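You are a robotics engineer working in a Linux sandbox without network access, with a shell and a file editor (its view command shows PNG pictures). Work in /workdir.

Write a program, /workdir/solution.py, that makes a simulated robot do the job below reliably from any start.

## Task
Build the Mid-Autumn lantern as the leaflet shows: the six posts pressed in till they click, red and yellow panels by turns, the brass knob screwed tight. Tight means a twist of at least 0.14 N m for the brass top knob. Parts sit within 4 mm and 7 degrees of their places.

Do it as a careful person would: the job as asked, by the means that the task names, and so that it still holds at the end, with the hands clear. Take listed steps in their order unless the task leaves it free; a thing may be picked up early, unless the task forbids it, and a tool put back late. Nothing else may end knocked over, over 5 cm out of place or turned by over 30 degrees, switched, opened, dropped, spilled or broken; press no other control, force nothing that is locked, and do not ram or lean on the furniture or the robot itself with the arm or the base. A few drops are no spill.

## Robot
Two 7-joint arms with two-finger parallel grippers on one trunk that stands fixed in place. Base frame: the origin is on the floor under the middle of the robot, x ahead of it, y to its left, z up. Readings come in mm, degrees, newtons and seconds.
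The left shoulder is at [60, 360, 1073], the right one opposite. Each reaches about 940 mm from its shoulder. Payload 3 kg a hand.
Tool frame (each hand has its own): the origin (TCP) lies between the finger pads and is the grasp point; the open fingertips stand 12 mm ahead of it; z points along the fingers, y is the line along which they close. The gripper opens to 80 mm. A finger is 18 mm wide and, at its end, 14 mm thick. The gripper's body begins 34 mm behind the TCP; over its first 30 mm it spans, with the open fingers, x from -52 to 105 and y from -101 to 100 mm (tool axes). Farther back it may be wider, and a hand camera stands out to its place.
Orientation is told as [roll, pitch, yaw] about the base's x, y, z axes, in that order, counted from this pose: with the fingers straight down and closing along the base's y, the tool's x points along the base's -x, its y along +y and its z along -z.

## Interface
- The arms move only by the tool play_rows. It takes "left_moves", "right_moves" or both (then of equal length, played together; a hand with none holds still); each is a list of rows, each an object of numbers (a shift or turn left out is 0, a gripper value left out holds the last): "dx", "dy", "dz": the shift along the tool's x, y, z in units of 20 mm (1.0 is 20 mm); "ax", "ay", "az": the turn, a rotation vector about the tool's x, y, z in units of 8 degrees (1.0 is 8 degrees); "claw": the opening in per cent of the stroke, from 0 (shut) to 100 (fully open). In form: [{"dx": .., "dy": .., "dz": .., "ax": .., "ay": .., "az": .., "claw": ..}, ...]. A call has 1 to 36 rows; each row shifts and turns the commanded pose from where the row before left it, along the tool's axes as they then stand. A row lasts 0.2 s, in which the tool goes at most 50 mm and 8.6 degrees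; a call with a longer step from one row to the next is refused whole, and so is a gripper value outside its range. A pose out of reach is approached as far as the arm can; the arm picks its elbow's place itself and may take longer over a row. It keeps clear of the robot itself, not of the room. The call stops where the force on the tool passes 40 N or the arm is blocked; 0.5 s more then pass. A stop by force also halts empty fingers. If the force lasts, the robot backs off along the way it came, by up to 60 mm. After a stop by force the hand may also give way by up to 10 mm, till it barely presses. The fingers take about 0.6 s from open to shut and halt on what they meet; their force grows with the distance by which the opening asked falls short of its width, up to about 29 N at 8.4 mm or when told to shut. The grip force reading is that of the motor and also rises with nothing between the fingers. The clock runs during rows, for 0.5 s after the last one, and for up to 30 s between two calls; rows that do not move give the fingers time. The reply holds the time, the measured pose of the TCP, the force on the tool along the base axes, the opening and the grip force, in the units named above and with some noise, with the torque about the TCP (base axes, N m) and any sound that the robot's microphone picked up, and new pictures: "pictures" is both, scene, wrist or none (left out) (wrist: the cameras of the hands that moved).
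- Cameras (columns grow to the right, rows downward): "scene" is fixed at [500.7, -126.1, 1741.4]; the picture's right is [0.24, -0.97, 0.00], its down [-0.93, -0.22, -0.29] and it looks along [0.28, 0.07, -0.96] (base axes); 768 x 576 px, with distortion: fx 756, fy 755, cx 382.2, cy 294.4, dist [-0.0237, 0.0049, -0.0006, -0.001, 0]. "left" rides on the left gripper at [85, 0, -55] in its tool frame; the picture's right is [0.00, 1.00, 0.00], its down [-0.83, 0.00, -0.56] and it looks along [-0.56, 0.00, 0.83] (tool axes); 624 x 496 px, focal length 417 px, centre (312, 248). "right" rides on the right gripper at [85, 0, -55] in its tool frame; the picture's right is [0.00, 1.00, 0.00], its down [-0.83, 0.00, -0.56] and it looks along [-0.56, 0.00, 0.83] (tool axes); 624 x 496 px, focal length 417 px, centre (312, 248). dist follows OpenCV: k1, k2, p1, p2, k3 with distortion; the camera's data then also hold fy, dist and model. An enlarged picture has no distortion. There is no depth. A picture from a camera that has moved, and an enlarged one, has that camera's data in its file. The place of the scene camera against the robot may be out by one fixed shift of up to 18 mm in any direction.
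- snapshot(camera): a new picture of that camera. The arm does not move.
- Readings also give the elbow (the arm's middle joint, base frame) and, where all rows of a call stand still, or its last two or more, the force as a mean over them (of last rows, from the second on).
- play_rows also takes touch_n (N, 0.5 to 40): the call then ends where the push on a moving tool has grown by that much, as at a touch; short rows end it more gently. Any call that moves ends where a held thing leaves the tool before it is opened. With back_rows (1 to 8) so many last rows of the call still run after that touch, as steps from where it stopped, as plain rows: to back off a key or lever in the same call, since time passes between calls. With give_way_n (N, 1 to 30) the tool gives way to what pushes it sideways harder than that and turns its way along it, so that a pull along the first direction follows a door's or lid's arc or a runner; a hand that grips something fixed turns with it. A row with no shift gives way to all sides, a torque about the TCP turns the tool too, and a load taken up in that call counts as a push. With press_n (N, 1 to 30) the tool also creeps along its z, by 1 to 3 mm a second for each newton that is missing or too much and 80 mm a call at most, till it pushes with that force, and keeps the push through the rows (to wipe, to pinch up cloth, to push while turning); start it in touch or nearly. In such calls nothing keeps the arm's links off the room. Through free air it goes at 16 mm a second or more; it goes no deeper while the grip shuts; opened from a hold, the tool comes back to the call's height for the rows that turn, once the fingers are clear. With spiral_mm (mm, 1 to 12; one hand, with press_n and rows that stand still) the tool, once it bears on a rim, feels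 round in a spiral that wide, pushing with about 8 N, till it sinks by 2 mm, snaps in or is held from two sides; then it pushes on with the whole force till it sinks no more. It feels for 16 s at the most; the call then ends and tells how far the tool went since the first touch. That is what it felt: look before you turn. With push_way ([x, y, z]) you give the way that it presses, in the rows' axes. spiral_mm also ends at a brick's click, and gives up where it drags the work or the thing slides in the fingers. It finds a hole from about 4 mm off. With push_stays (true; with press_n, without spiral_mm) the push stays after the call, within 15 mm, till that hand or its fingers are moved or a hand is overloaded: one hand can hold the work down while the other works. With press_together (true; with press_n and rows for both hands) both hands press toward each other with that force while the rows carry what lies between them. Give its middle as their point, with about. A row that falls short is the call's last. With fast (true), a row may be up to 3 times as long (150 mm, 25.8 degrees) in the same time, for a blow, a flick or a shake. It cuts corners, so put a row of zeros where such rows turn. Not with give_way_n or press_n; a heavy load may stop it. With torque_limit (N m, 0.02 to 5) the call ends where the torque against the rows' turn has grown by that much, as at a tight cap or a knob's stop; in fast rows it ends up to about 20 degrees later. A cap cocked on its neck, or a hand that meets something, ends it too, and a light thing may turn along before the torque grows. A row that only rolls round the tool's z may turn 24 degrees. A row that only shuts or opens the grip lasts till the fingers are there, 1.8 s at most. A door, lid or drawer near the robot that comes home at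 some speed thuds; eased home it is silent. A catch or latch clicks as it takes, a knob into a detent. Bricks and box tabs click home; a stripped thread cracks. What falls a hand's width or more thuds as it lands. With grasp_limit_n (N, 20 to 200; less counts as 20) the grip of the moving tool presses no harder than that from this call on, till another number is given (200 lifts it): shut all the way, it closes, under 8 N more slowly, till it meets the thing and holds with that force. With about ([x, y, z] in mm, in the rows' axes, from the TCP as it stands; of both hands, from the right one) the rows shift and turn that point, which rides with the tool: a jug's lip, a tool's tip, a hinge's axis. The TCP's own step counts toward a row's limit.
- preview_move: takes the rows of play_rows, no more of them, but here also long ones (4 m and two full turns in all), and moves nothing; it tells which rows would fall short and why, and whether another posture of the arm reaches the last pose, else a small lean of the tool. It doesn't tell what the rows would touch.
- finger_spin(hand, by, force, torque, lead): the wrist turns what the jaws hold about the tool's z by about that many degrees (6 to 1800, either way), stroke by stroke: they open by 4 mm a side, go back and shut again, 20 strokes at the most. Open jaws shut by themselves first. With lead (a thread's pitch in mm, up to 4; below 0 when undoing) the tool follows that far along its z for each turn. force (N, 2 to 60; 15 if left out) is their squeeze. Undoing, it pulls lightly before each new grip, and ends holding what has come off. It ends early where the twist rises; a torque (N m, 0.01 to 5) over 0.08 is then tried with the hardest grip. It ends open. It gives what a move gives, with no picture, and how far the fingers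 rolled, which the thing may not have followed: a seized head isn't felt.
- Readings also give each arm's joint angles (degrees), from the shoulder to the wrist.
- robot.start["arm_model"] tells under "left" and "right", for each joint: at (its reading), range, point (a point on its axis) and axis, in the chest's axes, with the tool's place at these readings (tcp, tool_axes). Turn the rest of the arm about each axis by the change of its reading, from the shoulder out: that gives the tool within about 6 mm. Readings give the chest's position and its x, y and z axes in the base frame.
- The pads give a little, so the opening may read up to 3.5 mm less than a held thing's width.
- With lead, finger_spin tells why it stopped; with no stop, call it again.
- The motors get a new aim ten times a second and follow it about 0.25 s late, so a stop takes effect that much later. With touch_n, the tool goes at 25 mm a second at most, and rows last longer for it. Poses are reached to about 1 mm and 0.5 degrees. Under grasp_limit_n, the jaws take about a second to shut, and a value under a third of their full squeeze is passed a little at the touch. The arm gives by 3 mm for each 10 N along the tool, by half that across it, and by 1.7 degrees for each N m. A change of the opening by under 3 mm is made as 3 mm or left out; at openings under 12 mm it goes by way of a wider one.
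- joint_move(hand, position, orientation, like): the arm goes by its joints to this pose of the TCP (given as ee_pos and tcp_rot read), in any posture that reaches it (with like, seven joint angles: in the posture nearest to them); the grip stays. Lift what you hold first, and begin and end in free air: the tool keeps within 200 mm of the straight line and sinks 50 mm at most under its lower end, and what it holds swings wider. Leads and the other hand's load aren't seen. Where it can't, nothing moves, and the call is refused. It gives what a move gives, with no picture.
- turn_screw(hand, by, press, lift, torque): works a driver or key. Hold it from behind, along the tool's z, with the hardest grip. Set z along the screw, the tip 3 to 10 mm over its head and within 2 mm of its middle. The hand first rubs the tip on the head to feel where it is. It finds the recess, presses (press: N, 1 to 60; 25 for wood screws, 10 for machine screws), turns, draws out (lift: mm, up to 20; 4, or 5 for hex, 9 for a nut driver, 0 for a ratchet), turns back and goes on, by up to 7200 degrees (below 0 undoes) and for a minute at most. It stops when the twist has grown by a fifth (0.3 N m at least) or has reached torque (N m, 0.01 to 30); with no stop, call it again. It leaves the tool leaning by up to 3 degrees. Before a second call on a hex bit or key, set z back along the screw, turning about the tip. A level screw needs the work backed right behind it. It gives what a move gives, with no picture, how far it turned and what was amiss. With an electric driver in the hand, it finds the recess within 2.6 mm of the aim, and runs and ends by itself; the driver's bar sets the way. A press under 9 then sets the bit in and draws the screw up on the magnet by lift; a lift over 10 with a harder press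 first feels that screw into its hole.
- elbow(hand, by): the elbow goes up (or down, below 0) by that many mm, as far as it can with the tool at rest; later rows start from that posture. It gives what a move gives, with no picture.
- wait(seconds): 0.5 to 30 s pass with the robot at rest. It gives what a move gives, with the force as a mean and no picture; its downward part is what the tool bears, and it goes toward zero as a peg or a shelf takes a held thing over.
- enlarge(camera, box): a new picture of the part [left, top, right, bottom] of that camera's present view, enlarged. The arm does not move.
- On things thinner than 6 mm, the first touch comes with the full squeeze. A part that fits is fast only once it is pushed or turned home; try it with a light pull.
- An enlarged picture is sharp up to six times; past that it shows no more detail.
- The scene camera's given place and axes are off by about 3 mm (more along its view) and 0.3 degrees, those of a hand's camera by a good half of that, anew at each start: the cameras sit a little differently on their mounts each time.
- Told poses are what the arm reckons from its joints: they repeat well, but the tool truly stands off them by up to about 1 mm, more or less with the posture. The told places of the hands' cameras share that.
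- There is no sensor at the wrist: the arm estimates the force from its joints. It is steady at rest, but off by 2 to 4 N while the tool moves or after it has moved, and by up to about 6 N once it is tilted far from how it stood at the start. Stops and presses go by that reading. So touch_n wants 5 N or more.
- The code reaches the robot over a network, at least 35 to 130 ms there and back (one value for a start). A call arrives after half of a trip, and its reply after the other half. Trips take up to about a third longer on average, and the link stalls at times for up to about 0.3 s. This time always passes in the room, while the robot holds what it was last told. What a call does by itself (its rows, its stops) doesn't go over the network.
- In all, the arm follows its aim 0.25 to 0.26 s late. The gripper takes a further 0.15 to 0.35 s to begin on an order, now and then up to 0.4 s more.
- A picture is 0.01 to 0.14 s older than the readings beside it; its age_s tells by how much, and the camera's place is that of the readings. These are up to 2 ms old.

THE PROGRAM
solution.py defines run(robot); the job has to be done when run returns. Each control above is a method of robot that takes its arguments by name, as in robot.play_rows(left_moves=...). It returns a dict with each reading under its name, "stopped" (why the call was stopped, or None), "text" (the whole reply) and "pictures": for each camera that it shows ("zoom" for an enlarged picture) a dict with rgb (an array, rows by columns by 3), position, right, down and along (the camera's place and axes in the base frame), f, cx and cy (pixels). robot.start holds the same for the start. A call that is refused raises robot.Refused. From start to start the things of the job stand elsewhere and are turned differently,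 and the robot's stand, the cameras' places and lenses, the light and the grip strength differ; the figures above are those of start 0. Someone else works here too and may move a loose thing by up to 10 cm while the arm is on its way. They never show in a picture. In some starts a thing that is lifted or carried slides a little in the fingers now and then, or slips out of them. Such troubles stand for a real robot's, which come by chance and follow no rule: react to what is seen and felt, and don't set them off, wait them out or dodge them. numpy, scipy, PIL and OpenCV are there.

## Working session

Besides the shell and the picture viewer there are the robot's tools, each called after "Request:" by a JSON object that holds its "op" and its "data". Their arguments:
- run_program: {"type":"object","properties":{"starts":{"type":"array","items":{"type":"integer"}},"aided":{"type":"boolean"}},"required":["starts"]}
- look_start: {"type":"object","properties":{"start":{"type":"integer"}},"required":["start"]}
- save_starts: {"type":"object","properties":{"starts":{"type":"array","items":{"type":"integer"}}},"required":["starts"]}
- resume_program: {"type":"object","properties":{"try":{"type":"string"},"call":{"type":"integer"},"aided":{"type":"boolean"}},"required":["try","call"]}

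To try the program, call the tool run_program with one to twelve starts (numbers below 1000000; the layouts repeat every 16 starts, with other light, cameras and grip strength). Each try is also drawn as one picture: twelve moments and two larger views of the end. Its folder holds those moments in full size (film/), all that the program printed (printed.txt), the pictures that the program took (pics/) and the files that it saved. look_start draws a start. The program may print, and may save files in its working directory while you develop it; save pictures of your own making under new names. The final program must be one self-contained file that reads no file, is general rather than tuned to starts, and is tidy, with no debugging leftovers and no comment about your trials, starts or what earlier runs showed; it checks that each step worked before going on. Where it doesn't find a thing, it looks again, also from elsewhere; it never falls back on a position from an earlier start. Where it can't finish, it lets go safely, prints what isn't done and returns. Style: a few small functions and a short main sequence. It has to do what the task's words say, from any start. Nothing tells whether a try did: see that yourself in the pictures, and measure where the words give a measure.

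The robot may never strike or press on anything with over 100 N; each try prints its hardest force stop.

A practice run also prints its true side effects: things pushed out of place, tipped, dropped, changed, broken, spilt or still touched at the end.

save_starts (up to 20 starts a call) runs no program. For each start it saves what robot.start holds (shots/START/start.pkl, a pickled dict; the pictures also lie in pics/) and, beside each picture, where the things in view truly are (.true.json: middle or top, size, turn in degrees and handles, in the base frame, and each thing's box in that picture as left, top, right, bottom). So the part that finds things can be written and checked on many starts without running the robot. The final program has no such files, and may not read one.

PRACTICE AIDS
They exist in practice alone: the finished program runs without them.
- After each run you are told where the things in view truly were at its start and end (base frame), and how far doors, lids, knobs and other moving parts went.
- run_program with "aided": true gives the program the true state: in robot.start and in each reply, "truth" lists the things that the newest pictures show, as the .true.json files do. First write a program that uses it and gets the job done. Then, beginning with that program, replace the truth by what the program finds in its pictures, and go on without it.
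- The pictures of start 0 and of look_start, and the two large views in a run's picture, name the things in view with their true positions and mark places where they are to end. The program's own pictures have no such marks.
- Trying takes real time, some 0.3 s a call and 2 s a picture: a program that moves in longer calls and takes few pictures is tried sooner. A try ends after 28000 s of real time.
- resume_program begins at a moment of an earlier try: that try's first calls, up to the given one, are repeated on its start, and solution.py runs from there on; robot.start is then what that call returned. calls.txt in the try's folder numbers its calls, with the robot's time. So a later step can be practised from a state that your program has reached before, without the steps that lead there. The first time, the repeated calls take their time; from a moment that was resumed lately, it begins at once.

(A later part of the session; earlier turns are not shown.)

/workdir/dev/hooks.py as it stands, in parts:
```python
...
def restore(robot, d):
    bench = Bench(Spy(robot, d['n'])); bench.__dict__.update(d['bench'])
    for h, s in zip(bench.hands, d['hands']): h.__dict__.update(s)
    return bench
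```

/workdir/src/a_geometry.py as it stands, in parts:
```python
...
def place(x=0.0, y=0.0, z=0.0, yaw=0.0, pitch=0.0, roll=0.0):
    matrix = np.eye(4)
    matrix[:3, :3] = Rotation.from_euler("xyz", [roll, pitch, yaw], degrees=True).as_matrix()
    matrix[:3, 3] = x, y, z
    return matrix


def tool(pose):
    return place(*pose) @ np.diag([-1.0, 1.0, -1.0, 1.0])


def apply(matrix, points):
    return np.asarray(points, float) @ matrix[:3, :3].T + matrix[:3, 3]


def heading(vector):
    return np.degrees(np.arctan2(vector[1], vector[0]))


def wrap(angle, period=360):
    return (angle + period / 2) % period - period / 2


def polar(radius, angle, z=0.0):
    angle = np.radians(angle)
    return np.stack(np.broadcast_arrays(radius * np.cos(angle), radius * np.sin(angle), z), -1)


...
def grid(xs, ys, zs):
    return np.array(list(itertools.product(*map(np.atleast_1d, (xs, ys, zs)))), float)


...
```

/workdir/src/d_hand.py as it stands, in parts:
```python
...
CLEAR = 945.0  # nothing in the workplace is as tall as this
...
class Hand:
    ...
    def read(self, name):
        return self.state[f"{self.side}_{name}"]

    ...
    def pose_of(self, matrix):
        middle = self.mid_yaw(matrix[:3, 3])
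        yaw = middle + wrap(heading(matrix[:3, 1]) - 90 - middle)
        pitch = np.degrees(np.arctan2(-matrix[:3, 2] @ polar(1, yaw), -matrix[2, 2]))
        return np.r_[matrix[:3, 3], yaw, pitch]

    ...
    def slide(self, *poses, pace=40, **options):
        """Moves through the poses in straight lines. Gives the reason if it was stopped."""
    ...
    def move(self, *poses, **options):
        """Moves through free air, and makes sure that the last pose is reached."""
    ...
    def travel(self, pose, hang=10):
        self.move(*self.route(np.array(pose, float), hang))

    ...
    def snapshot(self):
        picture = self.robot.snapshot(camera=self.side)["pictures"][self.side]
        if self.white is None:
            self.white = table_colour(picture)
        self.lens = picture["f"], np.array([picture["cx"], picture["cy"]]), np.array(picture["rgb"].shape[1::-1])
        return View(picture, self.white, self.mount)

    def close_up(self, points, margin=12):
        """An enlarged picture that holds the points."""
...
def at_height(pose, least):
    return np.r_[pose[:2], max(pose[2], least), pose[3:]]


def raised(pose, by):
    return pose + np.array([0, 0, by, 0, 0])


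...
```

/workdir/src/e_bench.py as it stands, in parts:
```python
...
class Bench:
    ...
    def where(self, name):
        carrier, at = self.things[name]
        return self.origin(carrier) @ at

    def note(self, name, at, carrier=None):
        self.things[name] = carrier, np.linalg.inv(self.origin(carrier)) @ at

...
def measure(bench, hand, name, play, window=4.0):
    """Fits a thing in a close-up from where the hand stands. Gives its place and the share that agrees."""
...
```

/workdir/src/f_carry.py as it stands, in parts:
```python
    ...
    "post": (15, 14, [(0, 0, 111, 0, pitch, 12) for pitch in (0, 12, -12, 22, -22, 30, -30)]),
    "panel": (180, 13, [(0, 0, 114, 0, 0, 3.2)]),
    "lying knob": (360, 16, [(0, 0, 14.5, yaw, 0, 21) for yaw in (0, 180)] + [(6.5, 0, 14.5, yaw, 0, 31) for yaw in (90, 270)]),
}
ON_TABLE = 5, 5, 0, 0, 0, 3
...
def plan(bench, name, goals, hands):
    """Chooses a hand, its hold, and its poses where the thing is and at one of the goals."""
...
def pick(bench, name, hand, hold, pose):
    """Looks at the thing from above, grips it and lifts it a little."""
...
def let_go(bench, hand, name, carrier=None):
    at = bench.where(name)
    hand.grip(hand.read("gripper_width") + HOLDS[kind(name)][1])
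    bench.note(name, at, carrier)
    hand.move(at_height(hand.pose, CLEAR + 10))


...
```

```bash
cd /workdir && cat dev/hooks.py dev/x3.py dev/x4.py dev/load.py dev/views.py dev/build.py
```

```text
import pickle, time
from PIL import Image
np.set_printoptions(precision=2, suppress=True, linewidth=200)
class Spy:
    """dev only: numbers the calls, logs them, keeps the pictures"""
    def __init__(s, robot, first=0): s.r, s.start, s.Refused, s.n = robot, robot.start, robot.Refused, first; s.log=open('log.txt','w'); globals()['SPY']=s
    def __getattr__(s, name):
        def call(**k):
            t=time.time(); r = getattr(s.r, name)(**k); s.n += 1
            h = 'left' if 'left_moves' in k or 'left' in (k.get('hand'), k.get('camera')) else 'right'
            opts = {a: b for a, b in k.items() if 'moves' not in a}
            if name in ('snapshot','enlarge'):
                for p in r['pictures'].values(): p['n']=s.n
                line=''
            elif name=='preview_move': line=r['text'][:150].replace('\n',' ')
            else: line = f"t{r['time']} {r[h+'_ee_pos']} {r[h+'_tcp_rot']} F{r[h+'_wrist_force']} w{r[h+'_gripper_width']} g{r[h+'_gripper_force']} q{r[h+'_joint angles']} {(r['stopped'] or '')[:110]} {r.get('heard','')}"
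            s.log.write(f"{s.n} {h[0]} {name} {len(k.get(h+'_moves',[]))} {opts} {line} [{time.time()-t:.1f}s]\n"); s.log.flush(); s.last=r
            return r
        return call
_View = View
class View(_View):
    def __init__(s, picture, white, mount):
        super().__init__(picture, white, mount); s.raw = picture['rgb']; s.n = picture.get('n',0)
        pickle.dump((dict(picture, rgb=cv2.imencode('.png',picture['rgb'])[1]), white, mount.copy()), open(f'v{s.n:04d}.pkl', 'wb'))
_fit = fit
def fit(views, model, at, *a, **k):
    out, agree = _fit(views, model, at, *a, **k)
    for v in views:
        im = v.raw.copy(); px, _, sc = outline(v, model, out)
        for u in px[sc > 0]: cv2.circle(im, tuple(int(c) for c in np.clip(u,-99,9999) * 16), 20, (0, 255, 255), -1, cv2.LINE_AA, 4)
        cv2.putText(im, f'{v.n} {agree:.2f}', (5, 490), 0, 0.8, (255, 255, 255), 2)
        Image.fromarray(im).save(f'f{v.n:04d}.jpg', quality=88)
    SPY.log.write(f'   fit {[v.n for v in views]} {out[:3,3]} rpy{Rotation.from_matrix(out[:3,:3]).as_euler("xyz",degrees=True)} moved{out[:3,3]-at[:3,3]} agree {agree:.2f}\n')
    return out, agree
def dump(bench, name='bench'):
    pickle.dump(dict(n=SPY.n, bench={k:v for k,v in bench.__dict__.items() if k not in('left','right','hands')}, hands=[{k:v for k,v in h.__dict__.items() if k not in('robot','state')} for h in bench.hands]), open(name+'.pkl','wb'))
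    print('dump', name, 'after call', SPY.n)
def restore(robot, d):
    bench = Bench(Spy(robot, d['n'])); bench.__dict__.update(d['bench'])
    for h, s in zip(bench.hands, d['hands']): h.__dict__.update(s)
    return bench
def thread(bench,name,z):
    hand,hold,src,dst=plan(bench,name,[bench.where('base')@place(z=42)],[bench.left])
    pick(bench,name,hand,hold,src)
    hand.travel(at_height(dst,CLEAR+hold[2]),hold[2])
    at,ag=measure(bench,hand,name,IN_HAND,3); 
    base,ag=measure(bench,hand,'base',ON_TABLE); bench.note('base',base)
    dst[:3]=apply(base,(0,0,hold[2]+42))
    hand.move(at_height(dst,924+hold[2]+6))
    print(hand.slide(raised(hand.pose,-25),touch_n=7), hand.pose)
    print(hand.slide(dst,pace=15), hand.pose)
    let_go(bench,hand,name); bench.things[name]='base',place(z=z)
    at,ag=measure(bench,hand,name,(3,3,5,0,0,0),4); base,ag=measure(bench,hand,'base',ON_TABLE); bench.note('base',base); print(name,'sits at',(np.linalg.inv(base)@at)[:3,3])
def park(bench,name,spots,hands,yaws=(0,)):
    for spot in list(spots)[:60:6]:
        try: hand,hold,src,dst=plan(bench,name,[place(*spot,y) for y in yaws],hands); break
        except Trouble as e: print(e,spot)
    pick(bench,name,hand,hold,src)
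    if name=='base': hand.move(raised(hand.pose,15)); hand.move(raised(dst,15),pace=20)
    else: hand.travel(raised(dst,20),hang=30)
    print(hand.slide(raised(dst,-0.5),touch_n=7))
    let_go(bench,hand,name)
def run(robot):
    bench=Bench(Spy(robot))
    views=find_all(bench)
    calibrate(bench,bench.left,'frame')
    thread(bench,'candle',17); thread(bench,'drum',37)
    dump(bench,'b1')
    site=next(free_spots(bench,views,83,(650,-40),('frame','lying knob','base'))); print('site',site)
    keep=ring(88,0,100)+site
    park(bench,'frame',free_spots(bench,views,78,(640,230),('frame',),np.vstack([keep,site])),[bench.left])
    find_knob(bench,bench.right)
    park(bench,'lying knob',free_spots(bench,views,25,(620,130),('lying knob',),np.vstack([keep,ring(50,0,50)+site,site])),bench.hands,range(0,360,45))
    dump(bench,'b2')
    park(bench,'base',[site],[bench.right],[heading(bench.where('base')[:,0])])
    calibrate(bench,bench.right,'base')
    dump(bench,'b3')
def run(robot):
    bench=restore(robot,pickle.load(open('/workdir/runs/012_start0/b3.pkl','rb')))
    del bench.things['lying knob']
    for i in range(6):
        name=f'post {5-i}'
        seat=place(*polar(68,60*i,17))
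        hand,hold,src,dst=plan(bench,name,[bench.where('base')@seat],[bench.right])
        pick(bench,name,hand,hold,src)
        hand.travel(at_height(dst,CLEAR+hold[2]),hold[2])
        at,ag=measure(bench,hand,name,IN_HAND,3)
        base,ag=measure(bench,hand,'base',ON_TABLE); bench.note('base',base)
        dst[:3]=apply(base@seat,(0,0,hold[2]))
        hand.move(raised(dst,18)); hand.heard=''
        hand.slide(raised(dst,-2),pace=4,touch_n=7); print( hand.pose-dst, hand.read('wrist_force'),hand.heard)
        for d in (3,5,7,9):
            if i%2: hand.push(d)
            else:
                p=hand.pose; hand.play(hand.rows([raised(p,-d)],2)+[{}]*2); print(hand.read('wrist_force'),hand.measured()[:3,3]-p[:3],hand.read('tcp_rot')); hand.pose=raised(p,-d); hand.aim=tool(hand.pose); hand.slide(p,pace=2)
            print(d,hand.heard)
            if 'snap' in hand.heard: break
        let_go(bench,hand,name,'base')
        base,ag=measure(bench,hand,'base',ON_TABLE); bench.note('base',base)
        at,ag=measure(bench,hand,name,(2,2,5,1,1,0)); print('post at',(np.linalg.inv(bench.where('base')@seat)@at)[:3,3])
        bench.things[name]='base',seat
    dump(bench,'b4')
import glob,sys
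sys.path.insert(0,'/workdir/dev')
from data import *
from PIL import Image
for f in sorted(glob.glob('/workdir/src/[a-y]_*.py')): exec(compile(open(f).read(),f,'exec'))
def dots(view,rgb,P,col=(0,255,255),r=1):
    for u in view.pixels(np.array(P,float)): cv2.circle(rgb,tuple(int(a) for a in np.clip(u,-99,9999)*16),int(r*16),col,-1,cv2.LINE_AA,4)
def sheet(ims,name,cols=3,sc=.8):
    ims=[cv2.resize(i,(int(624*sc),int(496*sc)),interpolation=cv2.INTER_AREA) for i in ims]
    while len(ims)%cols: ims.append(ims[0]*0)
    Image.fromarray(np.vstack([np.hstack(ims[i:i+cols]) for i in range(0,len(ims),cols)])).save(name)
def view(run,n,mount=None):
    p,w,m=pickle.load(open(glob.glob(f'/workdir/runs/{run}*/v{n:04d}.pkl')[0],'rb')); p['rgb']=cv2.imdecode(p['rgb'],1)
    v=View(p,w,m if mount is None else mount); v.raw=p['rgb']; return v
def overlay(v,model,M):
    im=v.raw.copy(); px,n,s=outline(v,model,M)
    for u in px[s>0]: cv2.circle(im,tuple(int(a) for a in np.clip(u,-99,9999)*16),20,(0,255,255),-1,cv2.LINE_AA,4)
    return im
def rpy(M): return Rotation.from_matrix(M[:3,:3]).as_euler('xyz',degrees=True)
np.set_printoptions(precision=2, suppress=True, linewidth=200)
# views.py run cols scale n1 n2 ... : montage of saved views (fit overlay if any)
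exec(open('/workdir/dev/load.py').read())
import os
run=sys.argv[1]; ims=[]
for n in map(int,sys.argv[4:]):
    f=glob.glob(f'/workdir/runs/{run}*/f{n:04d}.jpg')
    im=np.array(Image.open(f[0])) if f else view(run,n).raw.copy()
    if not f: cv2.putText(im,str(n),(5,490),0,.8,(255,255,255),2)
    ims.append(im)
sheet(ims,'/workdir/tmp/m.png',int(sys.argv[2]),float(sys.argv[3]))
# build.py [main file] : concatenates src/[a-y]_*.py (+ dev hooks and an experiment's main) into solution.py
import sys,glob
text=''.join(open(f).read() for f in sorted(glob.glob('/workdir/src/[a-y]_*.py')))
for f in sys.argv[1:]: text+='\n'+open(f).read()
open('/workdir/solution.py','w').write(text); compile(text,'solution.py','exec'); print(text.count('\n'),'lines')
```

View /workdir/start0/pics/000_scene.png

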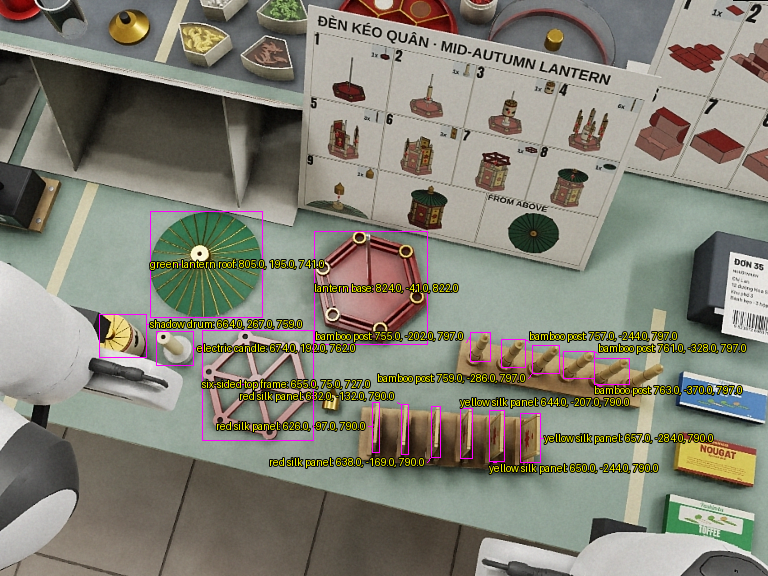

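```bash
cd /workdir && ls runs runs/014_start0 | head -120; tail -40 runs/014_start0/log.txt | cut -c1-260; cat runs/014_start0/printed.txt | tail -30; nproc
```

```text
runs:
002_start0
003_start0
004_start0
005_start0
006_start0
007_start0
007_start1
007_start2
007_start3
007_start4
007_start5
007_start6
007_start7
008_start0
009_start0
010_start0
011_start0
012_start0
013_start0
014_start0

runs/014_start0:
b4.pkl
calls.txt
f0115.jpg
f0121.jpg
f0122.jpg
f0135.jpg
f0136.jpg
f0140.jpg
f0146.jpg
f0147.jpg
f0156.jpg
f0157.jpg
f0161.jpg
f0167.jpg
f0168.jpg
f0179.jpg
f0180.jpg
f0184.jpg
f0190.jpg
f0191.jpg
f0200.jpg
f0201.jpg
f0205.jpg
f0212.jpg
f0213.jpg
f0226.jpg
f0227.jpg
f0231.jpg
f0237.jpg
f0238.jpg
f0247.jpg
f0248.jpg
film
film.png
log.txt
pics
printed.txt
solution.py
v0115.pkl
v0121.pkl
v0122.pkl
v0135.pkl
v0136.pkl
v0140.pkl
v0146.pkl
v0147.pkl
v0156.pkl
v0157.pkl
v0161.pkl
v0167.pkl
v0168.pkl
v0179.pkl
v0180.pkl
v0184.pkl
v0190.pkl
v0191.pkl
v0200.pkl
v0201.pkl
v0205.pkl
v0212.pkl
v0213.pkl
v0226.pkl
v0227.pkl
v0231.pkl
v0237.pkl
v0238.pkl
v0247.pkl
v0248.pkl
216 r play_rows 4 {} t365.8 [623.8, -48.9, 848.2] [0.3, -0.1, 25.9] F[0.6, -0.9, 9.0] w11.5 g28.8 q[21.0, 33.6, 8.3, 105.9, -6.5, 40.9, 7.0]   [4.1s]
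217 r play_rows 4 {} t367.2 [623.3, -49.1, 848.4] [0.3, -0.1, 25.9] F[1.3, -0.5, 3.3] w11.5 g29.2 q[21.0, 33.5, 8.3, 106.0, -6.5, 40.8, 7.0]   [4.3s]
218 r play_rows 5 {} t368.8 [624.3, -48.5, 848.1] [0.3, -0.1, 25.9] F[0.3, -1.1, 12.6] w11.5 g29.3 q[21.1, 33.7, 8.3, 105.7, -6.5, 41.0, 7.0]   [3.9s]
219 r play_rows 5 {} t370.4 [623.2, -49.2, 848.7] [0.3, -0.2, 25.9] F[2.2, -0.4, 2.9] w11.5 g29.3 q[21.1, 33.4, 8.3, 106.2, -6.6, 40.6, 7.1]   [4.2s]
220 r play_rows 6 {} t372.2 [624.1, -48.2, 848.2] [0.3, -0.2, 25.9] F[0.8, -1.2, 15.7] w11.5 g28.5 q[21.1, 33.7, 8.2, 105.8, -6.6, 40.8, 7.1]   [5.4s]
221 r play_rows 6 {} t374.0 [623.5, -49.5, 848.9] [0.4, -0.2, 25.9] F[1.9, 0.4, 2.2] w11.5 g29.4 q[21.0, 33.4, 8.3, 106.1, -6.4, 40.7, 6.9]   [5.1s]
222 r play_rows 7 {} t376.1 [624.2, -48.4, 847.2] [0.2, -0.2, 25.9] F[-0.7, -1.1, 18.5] w11.5 g29.1 q[21.2, 33.8, 8.2, 105.8, -6.6, 40.7, 7.1]  snap [6.7s]
223 r play_rows 7 {} t378.1 [622.9, -49.6, 847.4] [0.2, -0.1, 25.9] F[1.4, 0.0, -0.2] w11.5 g29.2 q[21.1, 33.5, 8.2, 106.2, -6.6, 40.7, 7.1]   [4.5s]
224 r play_rows 3 {} t379.7 [623.1, -49.4, 848.3] [0.2, -0.1, 25.9] F[0.9, -0.2, 1.1] w25.6 g0.0 q[21.1, 33.4, 8.2, 106.1, -6.6, 40.8, 7.1]   [2.3s]
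225 r play_rows 5 {} t381.3 [623.0, -49.4, 956.6] [0.2, -0.1, 25.9] F[0.2, 0.1, 0.3] w25.6 g0.2 q[20.1, 23.4, 9.6, 104.4, -4.5, 52.5, 5.8]   [1.4s]
226 r enlarge 0 {'camera': 'right', 'box': [254, 43, 552, 279]}  [0.6s]
   fit [226] [627.89  17.7  719.96] rpy[ 0.    0.   25.36] moved[-1.49 -1.21  0.  ] agree 1.00
227 r enlarge 0 {'camera': 'right', 'box': [223, 100, 395, 236]}  [0.9s]
   fit [227] [622.69 -49.94 736.74] rpy[-0.08  0.01 25.33] moved[1.33 1.06 0.54] agree 0.93
228 r preview_move 7 {} every row is in reach [1.9s]
229 r preview_move 5 {} every row is in reach [0.2s]
230 r play_rows 12 {} t386.9 [761.7, -410.4, 954.8] [0.1, 0.2, 1.7] F[-0.3, 0.2, 0.4] w25.6 g0.0 q[-2.2, 33.9, -2.4, 87.2, 1.6, 59.1, -6.7]   [2.6s]
231 r enlarge 0 {'camera': 'right', 'box': [227, 104, 396, 238]}  [0.6s]
   fit [231] [ 765.38 -411.58  732.  ] rpy[0.  0.  1.9] moved[ 3.8  -0.94  0.  ] agree 0.90
232 r play_rows 3 {} t388.4 [761.7, -410.2, 954.9] [0.0, 0.2, 1.7] F[-0.3, 0.1, 0.5] w25.6 g0.0 q[-2.2, 33.9, -2.4, 87.2, 1.6, 59.1, -6.7]   [1.7s]
233 r play_rows 5 {} t390.0 [765.6, -410.7, 874.4] [0.0, 0.2, 1.7] F[-0.1, -2.1, 0.9] w25.6 g0.0 q[-2.4, 40.8, -2.2, 88.0, 1.8, 51.4, -6.9]   [1.8s]
234 r play_rows 3 {'touch_n': 8} t392.3 [765.4, -410.8, 843.3] [0.0, 0.1, 1.7] F[0.5, -1.1, 1.5] w25.6 g0.0 q[-2.5, 43.8, -2.0, 87.9, 1.9, 48.5, -6.9]   [2.1s]
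235 r play_rows 3 {} t394.1 [765.4, -410.8, 843.3] [0.0, 0.2, 1.7] F[0.4, -1.1, 1.5] w11.9 g28.9 q[-2.5, 43.8, -2.1, 87.9, 1.9, 48.5, -6.9]   [2.2s]
236 r play_rows 18 {} t398.4 [684.6, -21.0, 1056.9] [0.2, 0.1, 25.4] F[-0.1, 0.5, -0.1] w11.9 g29.0 q[21.1, 30.9, 9.8, 77.2, -5.0, 72.4, 5.7]   [5.6s]
237 r enlarge 0 {'camera': 'right', 'box': [85, 140, 533, 496]}  [0.7s]
   fit [237] [683.95 -21.6  947.21] rpy[-0.07 -0.12 25.59] moved[-0.96 -0.32  1.61] agree 0.91
238 r enlarge 0 {'camera': 'right', 'box': [239, 0, 542, 240]}  [1.0s]
   fit [238] [628.01  17.55 719.96] rpy[ 0.    0.   25.29] moved[ 0.12 -0.15  0.  ] agree 0.94
239 r play_rows 7 {} t400.9 [684.2, -20.5, 866.7] [0.2, 0.1, 25.5] F[0.2, -0.6, -0.1] w11.9 g28.7 q[21.7, 42.4, 8.5, 87.1, -7.0, 51.1, 6.9]   [3.0s]
240 r play_rows 7 {'touch_n': 7} t402.8 [684.6, -20.6, 848.4] [0.2, 0.1, 25.5] F[0.3, -1.2, 1.2] w11.9 g28.9 q[21.8, 44.2, 8.3, 86.8, -7.3, 49.6, 7.0] stopped in row 7 (right hand): the force on the tool changed by as much as was asked; the commanded pose now 
241 r play_rows 6 {} t404.7 [684.1, -20.6, 848.4] [0.2, 0.0, 25.4] F[0.9, -0.8, 1.4] w11.9 g28.6 q[21.8, 44.1, 8.2, 87.0, -7.3, 49.4, 7.1]   [5.4s]
242 r play_rows 8 {} t406.9 [684.6, -20.2, 848.4] [0.2, 0.1, 25.5] F[0.5, -0.8, 1.1] w11.9 g28.8 q[21.8, 44.2, 8.3, 86.8, -7.3, 49.6, 7.0]   [5.0s]
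243 r play_rows 10 {} t409.5 [684.5, -20.2, 848.4] [0.2, 0.0, 25.5] F[1.1, -0.5, 0.5] w11.9 g28.8 q[21.8, 44.2, 8.2, 86.8, -7.3, 49.5, 7.1]   [6.4s]
244 r play_rows 12 {} t412.5 [684.7, -20.3, 848.4] [0.2, 0.1, 25.5] F[0.5, -0.7, 0.7] w11.9 g28.9 q[21.8, 44.2, 8.2, 86.7, -7.3, 49.6, 7.0]   [9.1s]
245 r play_rows 3 {} t413.9 [684.7, -20.3, 848.4] [0.2, 0.1, 25.5] F[0.5, -0.6, 0.4] w25.9 g0.1 q[21.8, 44.2, 8.2, 86.8, -7.3, 49.6, 7.0]   [3.9s]
246 r play_rows 5 {} t415.6 [684.7, -20.7, 954.7] [0.2, 0.1, 25.5] F[-0.8, 0.0, -0.5] w25.9 g0.1 q[21.2, 35.5, 9.2, 85.0, -5.9, 60.1, 6.3]   [2.4s]
247 r enlarge 0 {'camera': 'right', 'box': [220, 0, 620, 318]}  [0.8s]
   fit [247] [627.52  17.54 719.96] rpy[ 0.    0.   25.12] moved[-0.49 -0.    0.  ] agree 1.00
248 r enlarge 0 {'camera': 'right', 'box': [224, 106, 398, 244]}  [0.9s]
   fit [248] [683.07 -21.45 738.94] rpy[-0.24 -0.09 25.53] moved[-1.33 -0.69  1.84] agree 0.94
post at [-0.15 -0.05  0.74]
plan post 2 right (0, 0, 111, 0, 0, 12) 10.7 [ 758.8  -326.69  843.     46.9     0.  ] [569.16  -9.43 847.96  25.48  -0.  ]
picked post 2 11.5
[ 0.    0.   -1.06  0.    0.  ] [-0.7, -0.9, 2.3] 
3 
5 
7 
9 snap
post at [-0.51 -0.03  2.47]
plan post 1 right (0, 0, 111, 0, 0, 12) 10.7 [ 760.19 -368.67  843.     46.9     0.  ] [624.12 -48.69 847.96  25.52  -0.  ]
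picked post 1 11.5
[0.   0.   0.74 0.   0.  ] [1.1, -0.6, 3.6] 
[0.6, -0.9, 9.0] [-0.28 -0.02 -0.5 ] [0.3, -0.1, 25.9]
3 
[0.3, -1.1, 12.6] [ 0.22  0.38 -0.6 ] [0.3, -0.1, 25.9]
5 
[0.8, -1.2, 15.7] [ 0.02  0.68 -0.5 ] [0.3, -0.2, 25.9]
7 
[-0.7, -1.1, 18.5] [ 0.12  0.48 -1.5 ] [0.2, -0.2, 25.9]
9 snap
post at [ 0.33 -0.   -0.22]
plan post 0 right (0, 0, 111, 0, 0, 12) 10.6 [ 761.58 -410.64  843.      1.9     0.  ] [683.84 -20.96 847.96  25.36  -0.  ]
picked post 0 11.9
[0.   0.   0.44 0.   0.  ] [0.3, -1.2, 1.2] 
3 
5 
7 
9 
post at [-0.25  0.01  1.98]
dump b4 after call 248
2
```

```bash
cd /workdir && python - <<'E'
import re
s=open('src/f_carry.py').read()
s=s.replace('"panel": (180, 13, [(0, 0, 114, 0, 0, 3.2)]),','"panel": (180, 9, [(10.5, 0, 117, 0, 25, 3.2)]),')
s=s.replace(' + [(6.5, 0, 14.5, yaw, 0, 31) for yaw in (90, 270)]','')
open('src/f_carry.py','w').write(s)
E
cat > dev/x5.py <<'E'
def run(robot):
    bench=restore(robot,pickle.load(open('/workdir/runs/014_start0/b4.pkl','rb')))
    for i,k in ((5,0),(4,2)):
        name=f'panel {i}'
        seat=place(*polar(58.9,30+60*k,17),120+60*k)
        hand,hold,src,dst=plan(bench,name,[bench.where('base')@seat@place(z=4)],[bench.right])
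        pick(bench,name,hand,hold,src)
        hand.move(raised(hand.pose,40),pace=15)
        hand.travel(at_height(dst,CLEAR+hold[2]),hold[2])
        hand.snapshot()
        at=bench.where(name); hand.close_up(apply(at,grid((-24,24),(-2,2),(0,116))))
        hand.move(at_height(dst,875+hold[2]))
        at=bench.where(name); hand.close_up(apply(at,grid(-24,(-2,2),(0,116))))
        base,ag=measure(bench,hand,'base',ON_TABLE); bench.note('base',base)
        goal=base@seat
        if abs(wrap(heading(goal[:,0])-dst[3]))>90: goal=goal@place(yaw=180)
        dst=hand.pose_of(goal@tool(hold[:5]))
        hand.move(raised(dst,138)); hand.move(raised(dst,18),pace=15)
        hand.snapshot()
        base,ag=measure(bench,hand,'base',ON_TABLE)
        print(hand.slide(raised(dst,4),pace=4,touch_n=6), hand.pose-dst, hand.read('wrist_force'))
        hand.snapshot()
        let_go(bench,hand,name,'base')
        hand.snapshot()
E
python dev/build.py dev/hooks.py dev/x5.py
```

```text
756 lines
```

Request:
{"op": "resume_program", "data": {"try": "014_start0", "call": 248}}

```text
start 0: the program ran to its end; ended at 477 s after 50 calls; force stops 0; side effects: none; picture: runs/015_start0/film.png
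truly, at the start (base frame, mm): lantern base middle [824.0, -41.0, 822.0], turned -94.0 degrees; red silk panel middle [626.0, -97.0, 790.0], turned 9.0 degrees; yellow silk panel middle [644.0, -207.0, 790.0], turned 9.0 degrees; red silk panel middle [632.0, -132.0, 790.0], turned 9.0 degrees; shadow drum middle [664.0, 267.0, 759.0], turned 13.0 degrees; yellow silk panel middle [650.0, -244.0, 790.0], turned 9.0 degrees; red silk panel middle [638.0, -169.0, 790.0], turned 9.0 degrees; yellow silk panel middle [657.0, -284.0, 790.0], turned 9.0 degrees; green lantern roof middle [805.0, 195.0, 741.0], turned -90.0 degrees; electric candle middle [674.0, 192.0, 762.0], turned 8.0 degrees; six-sided top frame middle [655.0, 75.0, 727.0], turned -90.0 degrees; bamboo post middle [755.0, -202.0, 797.0], turned 3.0 degrees; bamboo post middle [757.0, -244.0, 797.0], turned 3.0 degrees; bamboo post middle [759.0, -286.0, 797.0], turned 3.0 degrees; bamboo post middle [761.0, -328.0, 797.0], turned 3.0 degrees; bamboo post middle [763.0, -370.0, 797.0], turned 3.0 degrees
truly, at the end (base frame, mm): lantern base middle [628.0, 17.0, 822.0], turned -95.0 degrees; red silk panel middle [661.0, 65.0, 804.0], turned 146.0 degrees; yellow silk panel middle [644.0, -207.0, 790.0], turned 9.0 degrees; red silk panel middle [570.0, 22.0, 804.0], turned -94.0 degrees; shadow drum middle [628.0, 17.0, 797.0], turned -52.0 degrees; yellow silk panel middle [650.0, -246.0, 790.0], turned 9.0 degrees; red silk panel middle [638.0, -169.0, 790.0], turned 9.0 degrees; yellow silk panel middle [656.0, -283.0, 790.0], turned 9.0 degrees; green lantern roof middle [805.0, 195.0, 741.0], turned -90.0 degrees; six-sided top frame middle [640.0, 229.0, 727.0], turned 60.0 degrees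; bamboo post middle [689.0, 46.0, 802.0], turned 10.0 degrees; bamboo post middle [633.0, 85.0, 803.0], turned -22.0 degrees; bamboo post middle [572.0, 56.0, 802.0], turned -20.0 degrees; bamboo post middle [566.0, -12.0, 802.0], turned -20.0 degrees; bamboo post middle [622.0, -50.0, 802.0], turned -19.0 degrees; bamboo post middle [683.0, -21.0, 803.0], turned 24.0 degrees
plan panel 5 right (10.5, 0, 117, 0, 25, 3.2) 3.2 [636.18 -94.03 849.    10.1   25.  ] [652.59  71.87 857.96 145.12  25.  ]
picked panel 5 3.2
stopped in row 5 (right hand): the force on the tool changed by as much as was asked; the commanded pose now lies on the row's line, as far along as the tool got [ 0.    0.   10.64  0.    0.  ] [0.3, -0.7, 0.8]
plan panel 4 right (10.5, 0, 117, 0, 25, 3.2) 3.1 [ 622.17 -135.12  849.    190.1    25.  ] [569.91  33.37 857.96  85.17  25.  ]
picked panel 4 3.2
stopped in row 5 (right hand): the force on the tool changed by as much as was asked; the commanded pose now lies on the row's line, as far along as the tool got [ 0.    0.   11.14  0.    0.  ] [-0.1, 0.6, -0.2]
```

```bash
cd /workdir && cut -c1-230 runs/015_start0/log.txt; ls runs/015_start0/v*.pkl
```

```text
249 r preview_move 5 {} every row is in reach [0.5s]
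250 r preview_move 10 {} every row is in reach [0.4s]
251 r play_rows 7 {} t418.2 [636.8, -93.6, 954.6] [0.0, 25.3, 10.1] F[-0.2, -2.0, -0.5] w25.9 g0.1 q[17.6, 38.2, 7.5, 77.8, 1.5, 88.8, 14.0]   [4.3s]
252 r enlarge 0 {'camera': 'right', 'box': [227, 205, 395, 339]}  [0.9s]
   fit [252] [622.3 -97.8 732. ] rpy[0.   0.   8.15] moved[-3.54 -1.93  0.  ] agree 0.57
253 r play_rows 3 {} t420.1 [636.7, -93.7, 954.7] [0.0, 25.3, 10.2] F[-0.2, -2.0, -0.4] w11.9 g0.0 q[17.6, 38.2, 7.5, 77.8, 1.4, 88.8, 14.0]   [2.3s]
254 r play_rows 4 {} t421.5 [633.4, -95.9, 880.6] [0.0, 25.3, 8.4] F[0.3, -0.7, -0.8] w11.9 g0.0 q[17.5, 42.2, 7.0, 82.3, 1.8, 80.2, 14.7]   [2.2s]
255 r play_rows 3 {'touch_n': 8} t423.8 [633.3, -95.8, 848.7] [0.0, 25.3, 8.4] F[-0.1, -1.4, 1.5] w11.9 g0.1 q[17.7, 45.0, 6.9, 82.5, 1.6, 77.2, 14.5]   [4.3s]
256 r play_rows 3 {} t425.2 [633.3, -95.6, 848.8] [0.1, 25.3, 8.5] F[-0.2, -0.7, 1.6] w3.2 g29.2 q[17.6, 45.0, 6.9, 82.5, 1.6, 77.2, 14.4]   [4.4s]
257 r play_rows 5 {} t426.8 [633.8, -95.9, 889.1] [0.0, 25.3, 8.4] F[-0.5, -0.1, -1.4] w3.2 g29.3 q[17.5, 41.7, 7.1, 81.9, 1.8, 81.1, 14.8]   [7.6s]
258 r play_rows 35 {} t434.4 [654.2, 71.9, 1063.0] [-0.1, 24.7, 145.1] F[0.1, -0.8, -0.8] w3.2 g28.8 q[27.6, 32.7, 19.0, 77.5, -36.9, 69.8, -89.2]   [22.6s]
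259 r play_rows 3 {} t435.6 [652.6, 71.7, 1061.5] [0.3, 25.1, 145.2] F[1.2, -0.8, 0.3] w3.2 g29.5 q[27.8, 32.7, 18.9, 77.9, -37.2, 70.0, -88.9]   [3.5s]
260 r snapshot 0 {'camera': 'right'}  [1.0s]
261 r enlarge 0 {'camera': 'right', 'box': [109, 176, 511, 496]}  [1.2s]
262 r play_rows 4 {} t437.4 [652.6, 71.9, 991.3] [0.3, 25.1, 145.3] F[2.0, -0.9, -0.1] w3.2 g29.2 q[27.8, 35.9, 17.7, 82.6, -39.6, 63.0, -84.8]   [4.5s]
263 r enlarge 0 {'camera': 'right', 'box': [236, 186, 384, 303]}  [0.9s]
264 r enlarge 0 {'camera': 'right', 'box': [252, 126, 520, 339]}  [1.0s]
   fit [264] [627.72  17.95 719.96] rpy[ 0.    0.   25.17] moved[0.2  0.41 0.  ] agree 0.89
265 r play_rows 3 {} t439.0 [652.6, 71.9, 991.5] [0.3, 25.1, 145.2] F[2.0, -1.0, 0.0] w3.2 g28.8 q[27.8, 35.9, 17.7, 82.6, -39.6, 63.1, -84.8]   [3.7s]
266 r play_rows 10 {} t441.6 [652.9, 72.2, 871.5] [0.3, 25.1, 145.3] F[0.0, -0.7, 0.8] w3.2 g29.2 q[29.2, 45.2, 14.5, 84.3, -44.6, 53.5, -78.1]   [8.9s]
267 r snapshot 0 {'camera': 'right'}  [1.1s]
268 r enlarge 0 {'camera': 'right', 'box': [210, 94, 624, 423]}  [1.3s]
   fit [268] [627.65  17.93 719.96] rpy[ 0.    0.   25.14] moved[-0.07 -0.02  0.  ] agree 0.94
269 r play_rows 6 {'touch_n': 6} t443.5 [653.3, 72.6, 864.6] [0.3, 25.1, 145.3] F[0.3, -0.7, 0.8] w3.2 g29.1 q[29.4, 45.9, 14.3, 84.0, -44.8, 53.1, -77.8] stopped in row 5 (right hand): the force on the tool changed by as much as 
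270 r snapshot 0 {'camera': 'right'}  [1.2s]
271 r play_rows 3 {} t445.1 [653.3, 72.6, 864.6] [0.3, 25.1, 145.3] F[0.3, -0.7, 0.8] w12.2 g0.0 q[29.4, 45.9, 14.3, 84.0, -44.8, 53.1, -77.8]   [4.6s]
272 r play_rows 5 {} t446.7 [653.5, 73.2, 955.3] [0.3, 25.1, 145.2] F[-0.9, 1.0, 0.5] w12.2 g0.1 q[28.3, 38.5, 16.7, 83.4, -41.0, 60.0, -82.8]   [2.7s]
273 r snapshot 0 {'camera': 'right'}  [0.9s]
274 r preview_move 6 {} every row is in reach [0.3s]
275 r preview_move 7 {} every row is in reach [0.3s]
276 r play_rows 9 {} t449.5 [623.1, -134.4, 955.4] [0.5, 25.1, -169.8] F[1.1, 0.6, 0.9] w12.2 g0.1 q[-4.7, 13.3, 24.6, 129.5, -35.3, 16.3, -139.9]   [4.1s]
277 r enlarge 0 {'camera': 'right', 'box': [228, 208, 395, 341]}  [1.2s]
   fit [277] [ 627.35 -131.94  732.  ] rpy[   0.      0.   -170.99] moved[-5.16  1.35  0.  ] agree 0.79
278 r play_rows 3 {} t450.9 [623.2, -134.2, 955.4] [0.5, 25.1, -169.8] F[1.1, 0.7, 1.0] w12.2 g0.0 q[-4.7, 13.3, 24.6, 129.5, -35.3, 16.3, -139.8]   [1.9s]
279 r play_rows 4 {} t452.3 [617.9, -132.9, 881.6] [0.1, 24.8, -170.9] F[0.7, -1.1, 0.9] w12.2 g0.0 q[4.0, 22.1, 13.6, 127.6, -52.8, 9.9, -123.0]   [2.2s]
280 r play_rows 3 {'touch_n': 8} t454.6 [617.7, -133.1, 849.5] [0.1, 24.8, -170.9] F[0.4, -0.1, 2.2] w12.2 g0.0 q[8.5, 26.4, 8.0, 125.5, -59.9, 7.1, -115.8]   [3.9s]
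281 r play_rows 3 {} t456.0 [617.7, -133.3, 849.6] [0.2, 24.8, -170.9] F[0.5, -0.5, 2.2] w3.2 g29.0 q[8.5, 26.4, 8.0, 125.5, -59.9, 7.2, -115.8]   [4.6s]
282 r play_rows 5 {} t457.6 [617.7, -133.3, 890.0] [0.1, 24.8, -170.9] F[0.7, -0.4, -0.7] w3.2 g29.1 q[2.6, 21.0, 15.3, 128.0, -51.1, 10.7, -124.5]   [6.0s]
283 r play_rows 30 {} t464.2 [570.9, 34.3, 1062.1] [0.2, 25.1, 85.2] F[-0.1, -0.5, 0.1] w3.2 g29.0 q[27.2, 32.6, 22.3, 74.2, -26.5, 96.2, -34.9]   [21.9s]
284 r snapshot 0 {'camera': 'right'}  [1.2s]
285 r enlarge 0 {'camera': 'right', 'box': [111, 175, 515, 496]}  [1.1s]
286 r play_rows 4 {} t466.0 [570.3, 34.1, 992.5] [0.2, 25.1, 85.2] F[-0.6, -0.1, -0.2] w3.2 g29.2 q[26.5, 34.7, 21.7, 81.0, -27.3, 87.9, -32.1]   [5.5s]
287 r enlarge 0 {'camera': 'right', 'box': [236, 187, 390, 309]}  [1.0s]
288 r enlarge 0 {'camera': 'right', 'box': [102, 125, 370, 338]}  [1.1s]
   fit [288] [627.86  17.85 719.96] rpy[ 0.    0.   25.18] moved[ 0.14 -0.1   0.  ] agree 0.93
289 r play_rows 3 {} t467.6 [570.8, 34.1, 992.8] [0.2, 25.1, 85.3] F[-1.0, -0.2, -0.5] w3.2 g28.9 q[26.6, 34.9, 21.7, 80.7, -27.3, 88.0, -32.2]   [3.8s]
290 r play_rows 10 {} t470.2 [569.7, 33.7, 872.1] [0.2, 25.1, 85.3] F[-0.6, -0.8, 0.3] w3.2 g29.1 q[27.1, 42.8, 19.6, 85.6, -30.2, 76.2, -27.9]   [9.8s]
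291 r snapshot 0 {'camera': 'right'}  [1.0s]
292 r enlarge 0 {'camera': 'right', 'box': [0, 93, 414, 422]}  [1.0s]
   fit [292] [627.61  17.88 719.96] rpy[ 0.    0.   25.17] moved[-0.25  0.03  0.  ] agree 0.92
293 r play_rows 6 {'touch_n': 6} t472.2 [570.9, 34.3, 865.1] [0.2, 24.9, 85.3] F[-0.1, 0.6, -0.2] w3.2 g29.0 q[27.2, 43.6, 19.4, 85.3, -30.3, 75.5, -27.7] stopped in row 5 (right hand): the force on the tool changed by as much as 
294 r snapshot 0 {'camera': 'right'}  [1.4s]
295 r play_rows 3 {} t474.0 [571.1, 34.0, 865.1] [0.0, 25.3, 85.2] F[0.5, 0.1, 0.1] w12.2 g0.1 q[27.4, 43.7, 19.3, 85.2, -30.5, 75.8, -27.6]   [5.5s]
296 r play_rows 5 {} t475.6 [571.1, 34.7, 955.6] [0.0, 25.2, 85.2] F[0.4, -0.6, 0.4] w12.2 g0.2 q[27.2, 36.9, 20.5, 82.8, -27.9, 84.1, -30.9]   [3.9s]
297 r play_rows 3 {} t476.8 [570.4, 33.4, 954.7] [0.0, 25.3, 85.2] F[0.7, -0.2, 1.1] w12.2 g0.0 q[27.0, 36.7, 20.5, 83.3, -27.9, 83.8, -30.8]   [2.0s]
298 r snapshot 0 {'camera': 'right'}  [0.8s]
runs/015_start0/v0252.pkl
runs/015_start0/v0260.pkl
runs/015_start0/v0261.pkl
runs/015_start0/v0263.pkl
runs/015_start0/v0264.pkl
runs/015_start0/v0267.pkl
runs/015_start0/v0268.pkl
runs/015_start0/v0270.pkl
runs/015_start0/v0273.pkl
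runs/015_start0/v0277.pkl
runs/015_start0/v0284.pkl
runs/015_start0/v0285.pkl
runs/015_start0/v0287.pkl
runs/015_start0/v0288.pkl
runs/015_start0/v0291.pkl
runs/015_start0/v0292.pkl
runs/015_start0/v0294.pkl
runs/015_start0/v0298.pkl
```

```bash
cd /workdir && python dev/views.py 015 3 0.85 252 260 263 264 267 268 270 273 277 287 291 298
```

```text
(no output)
```

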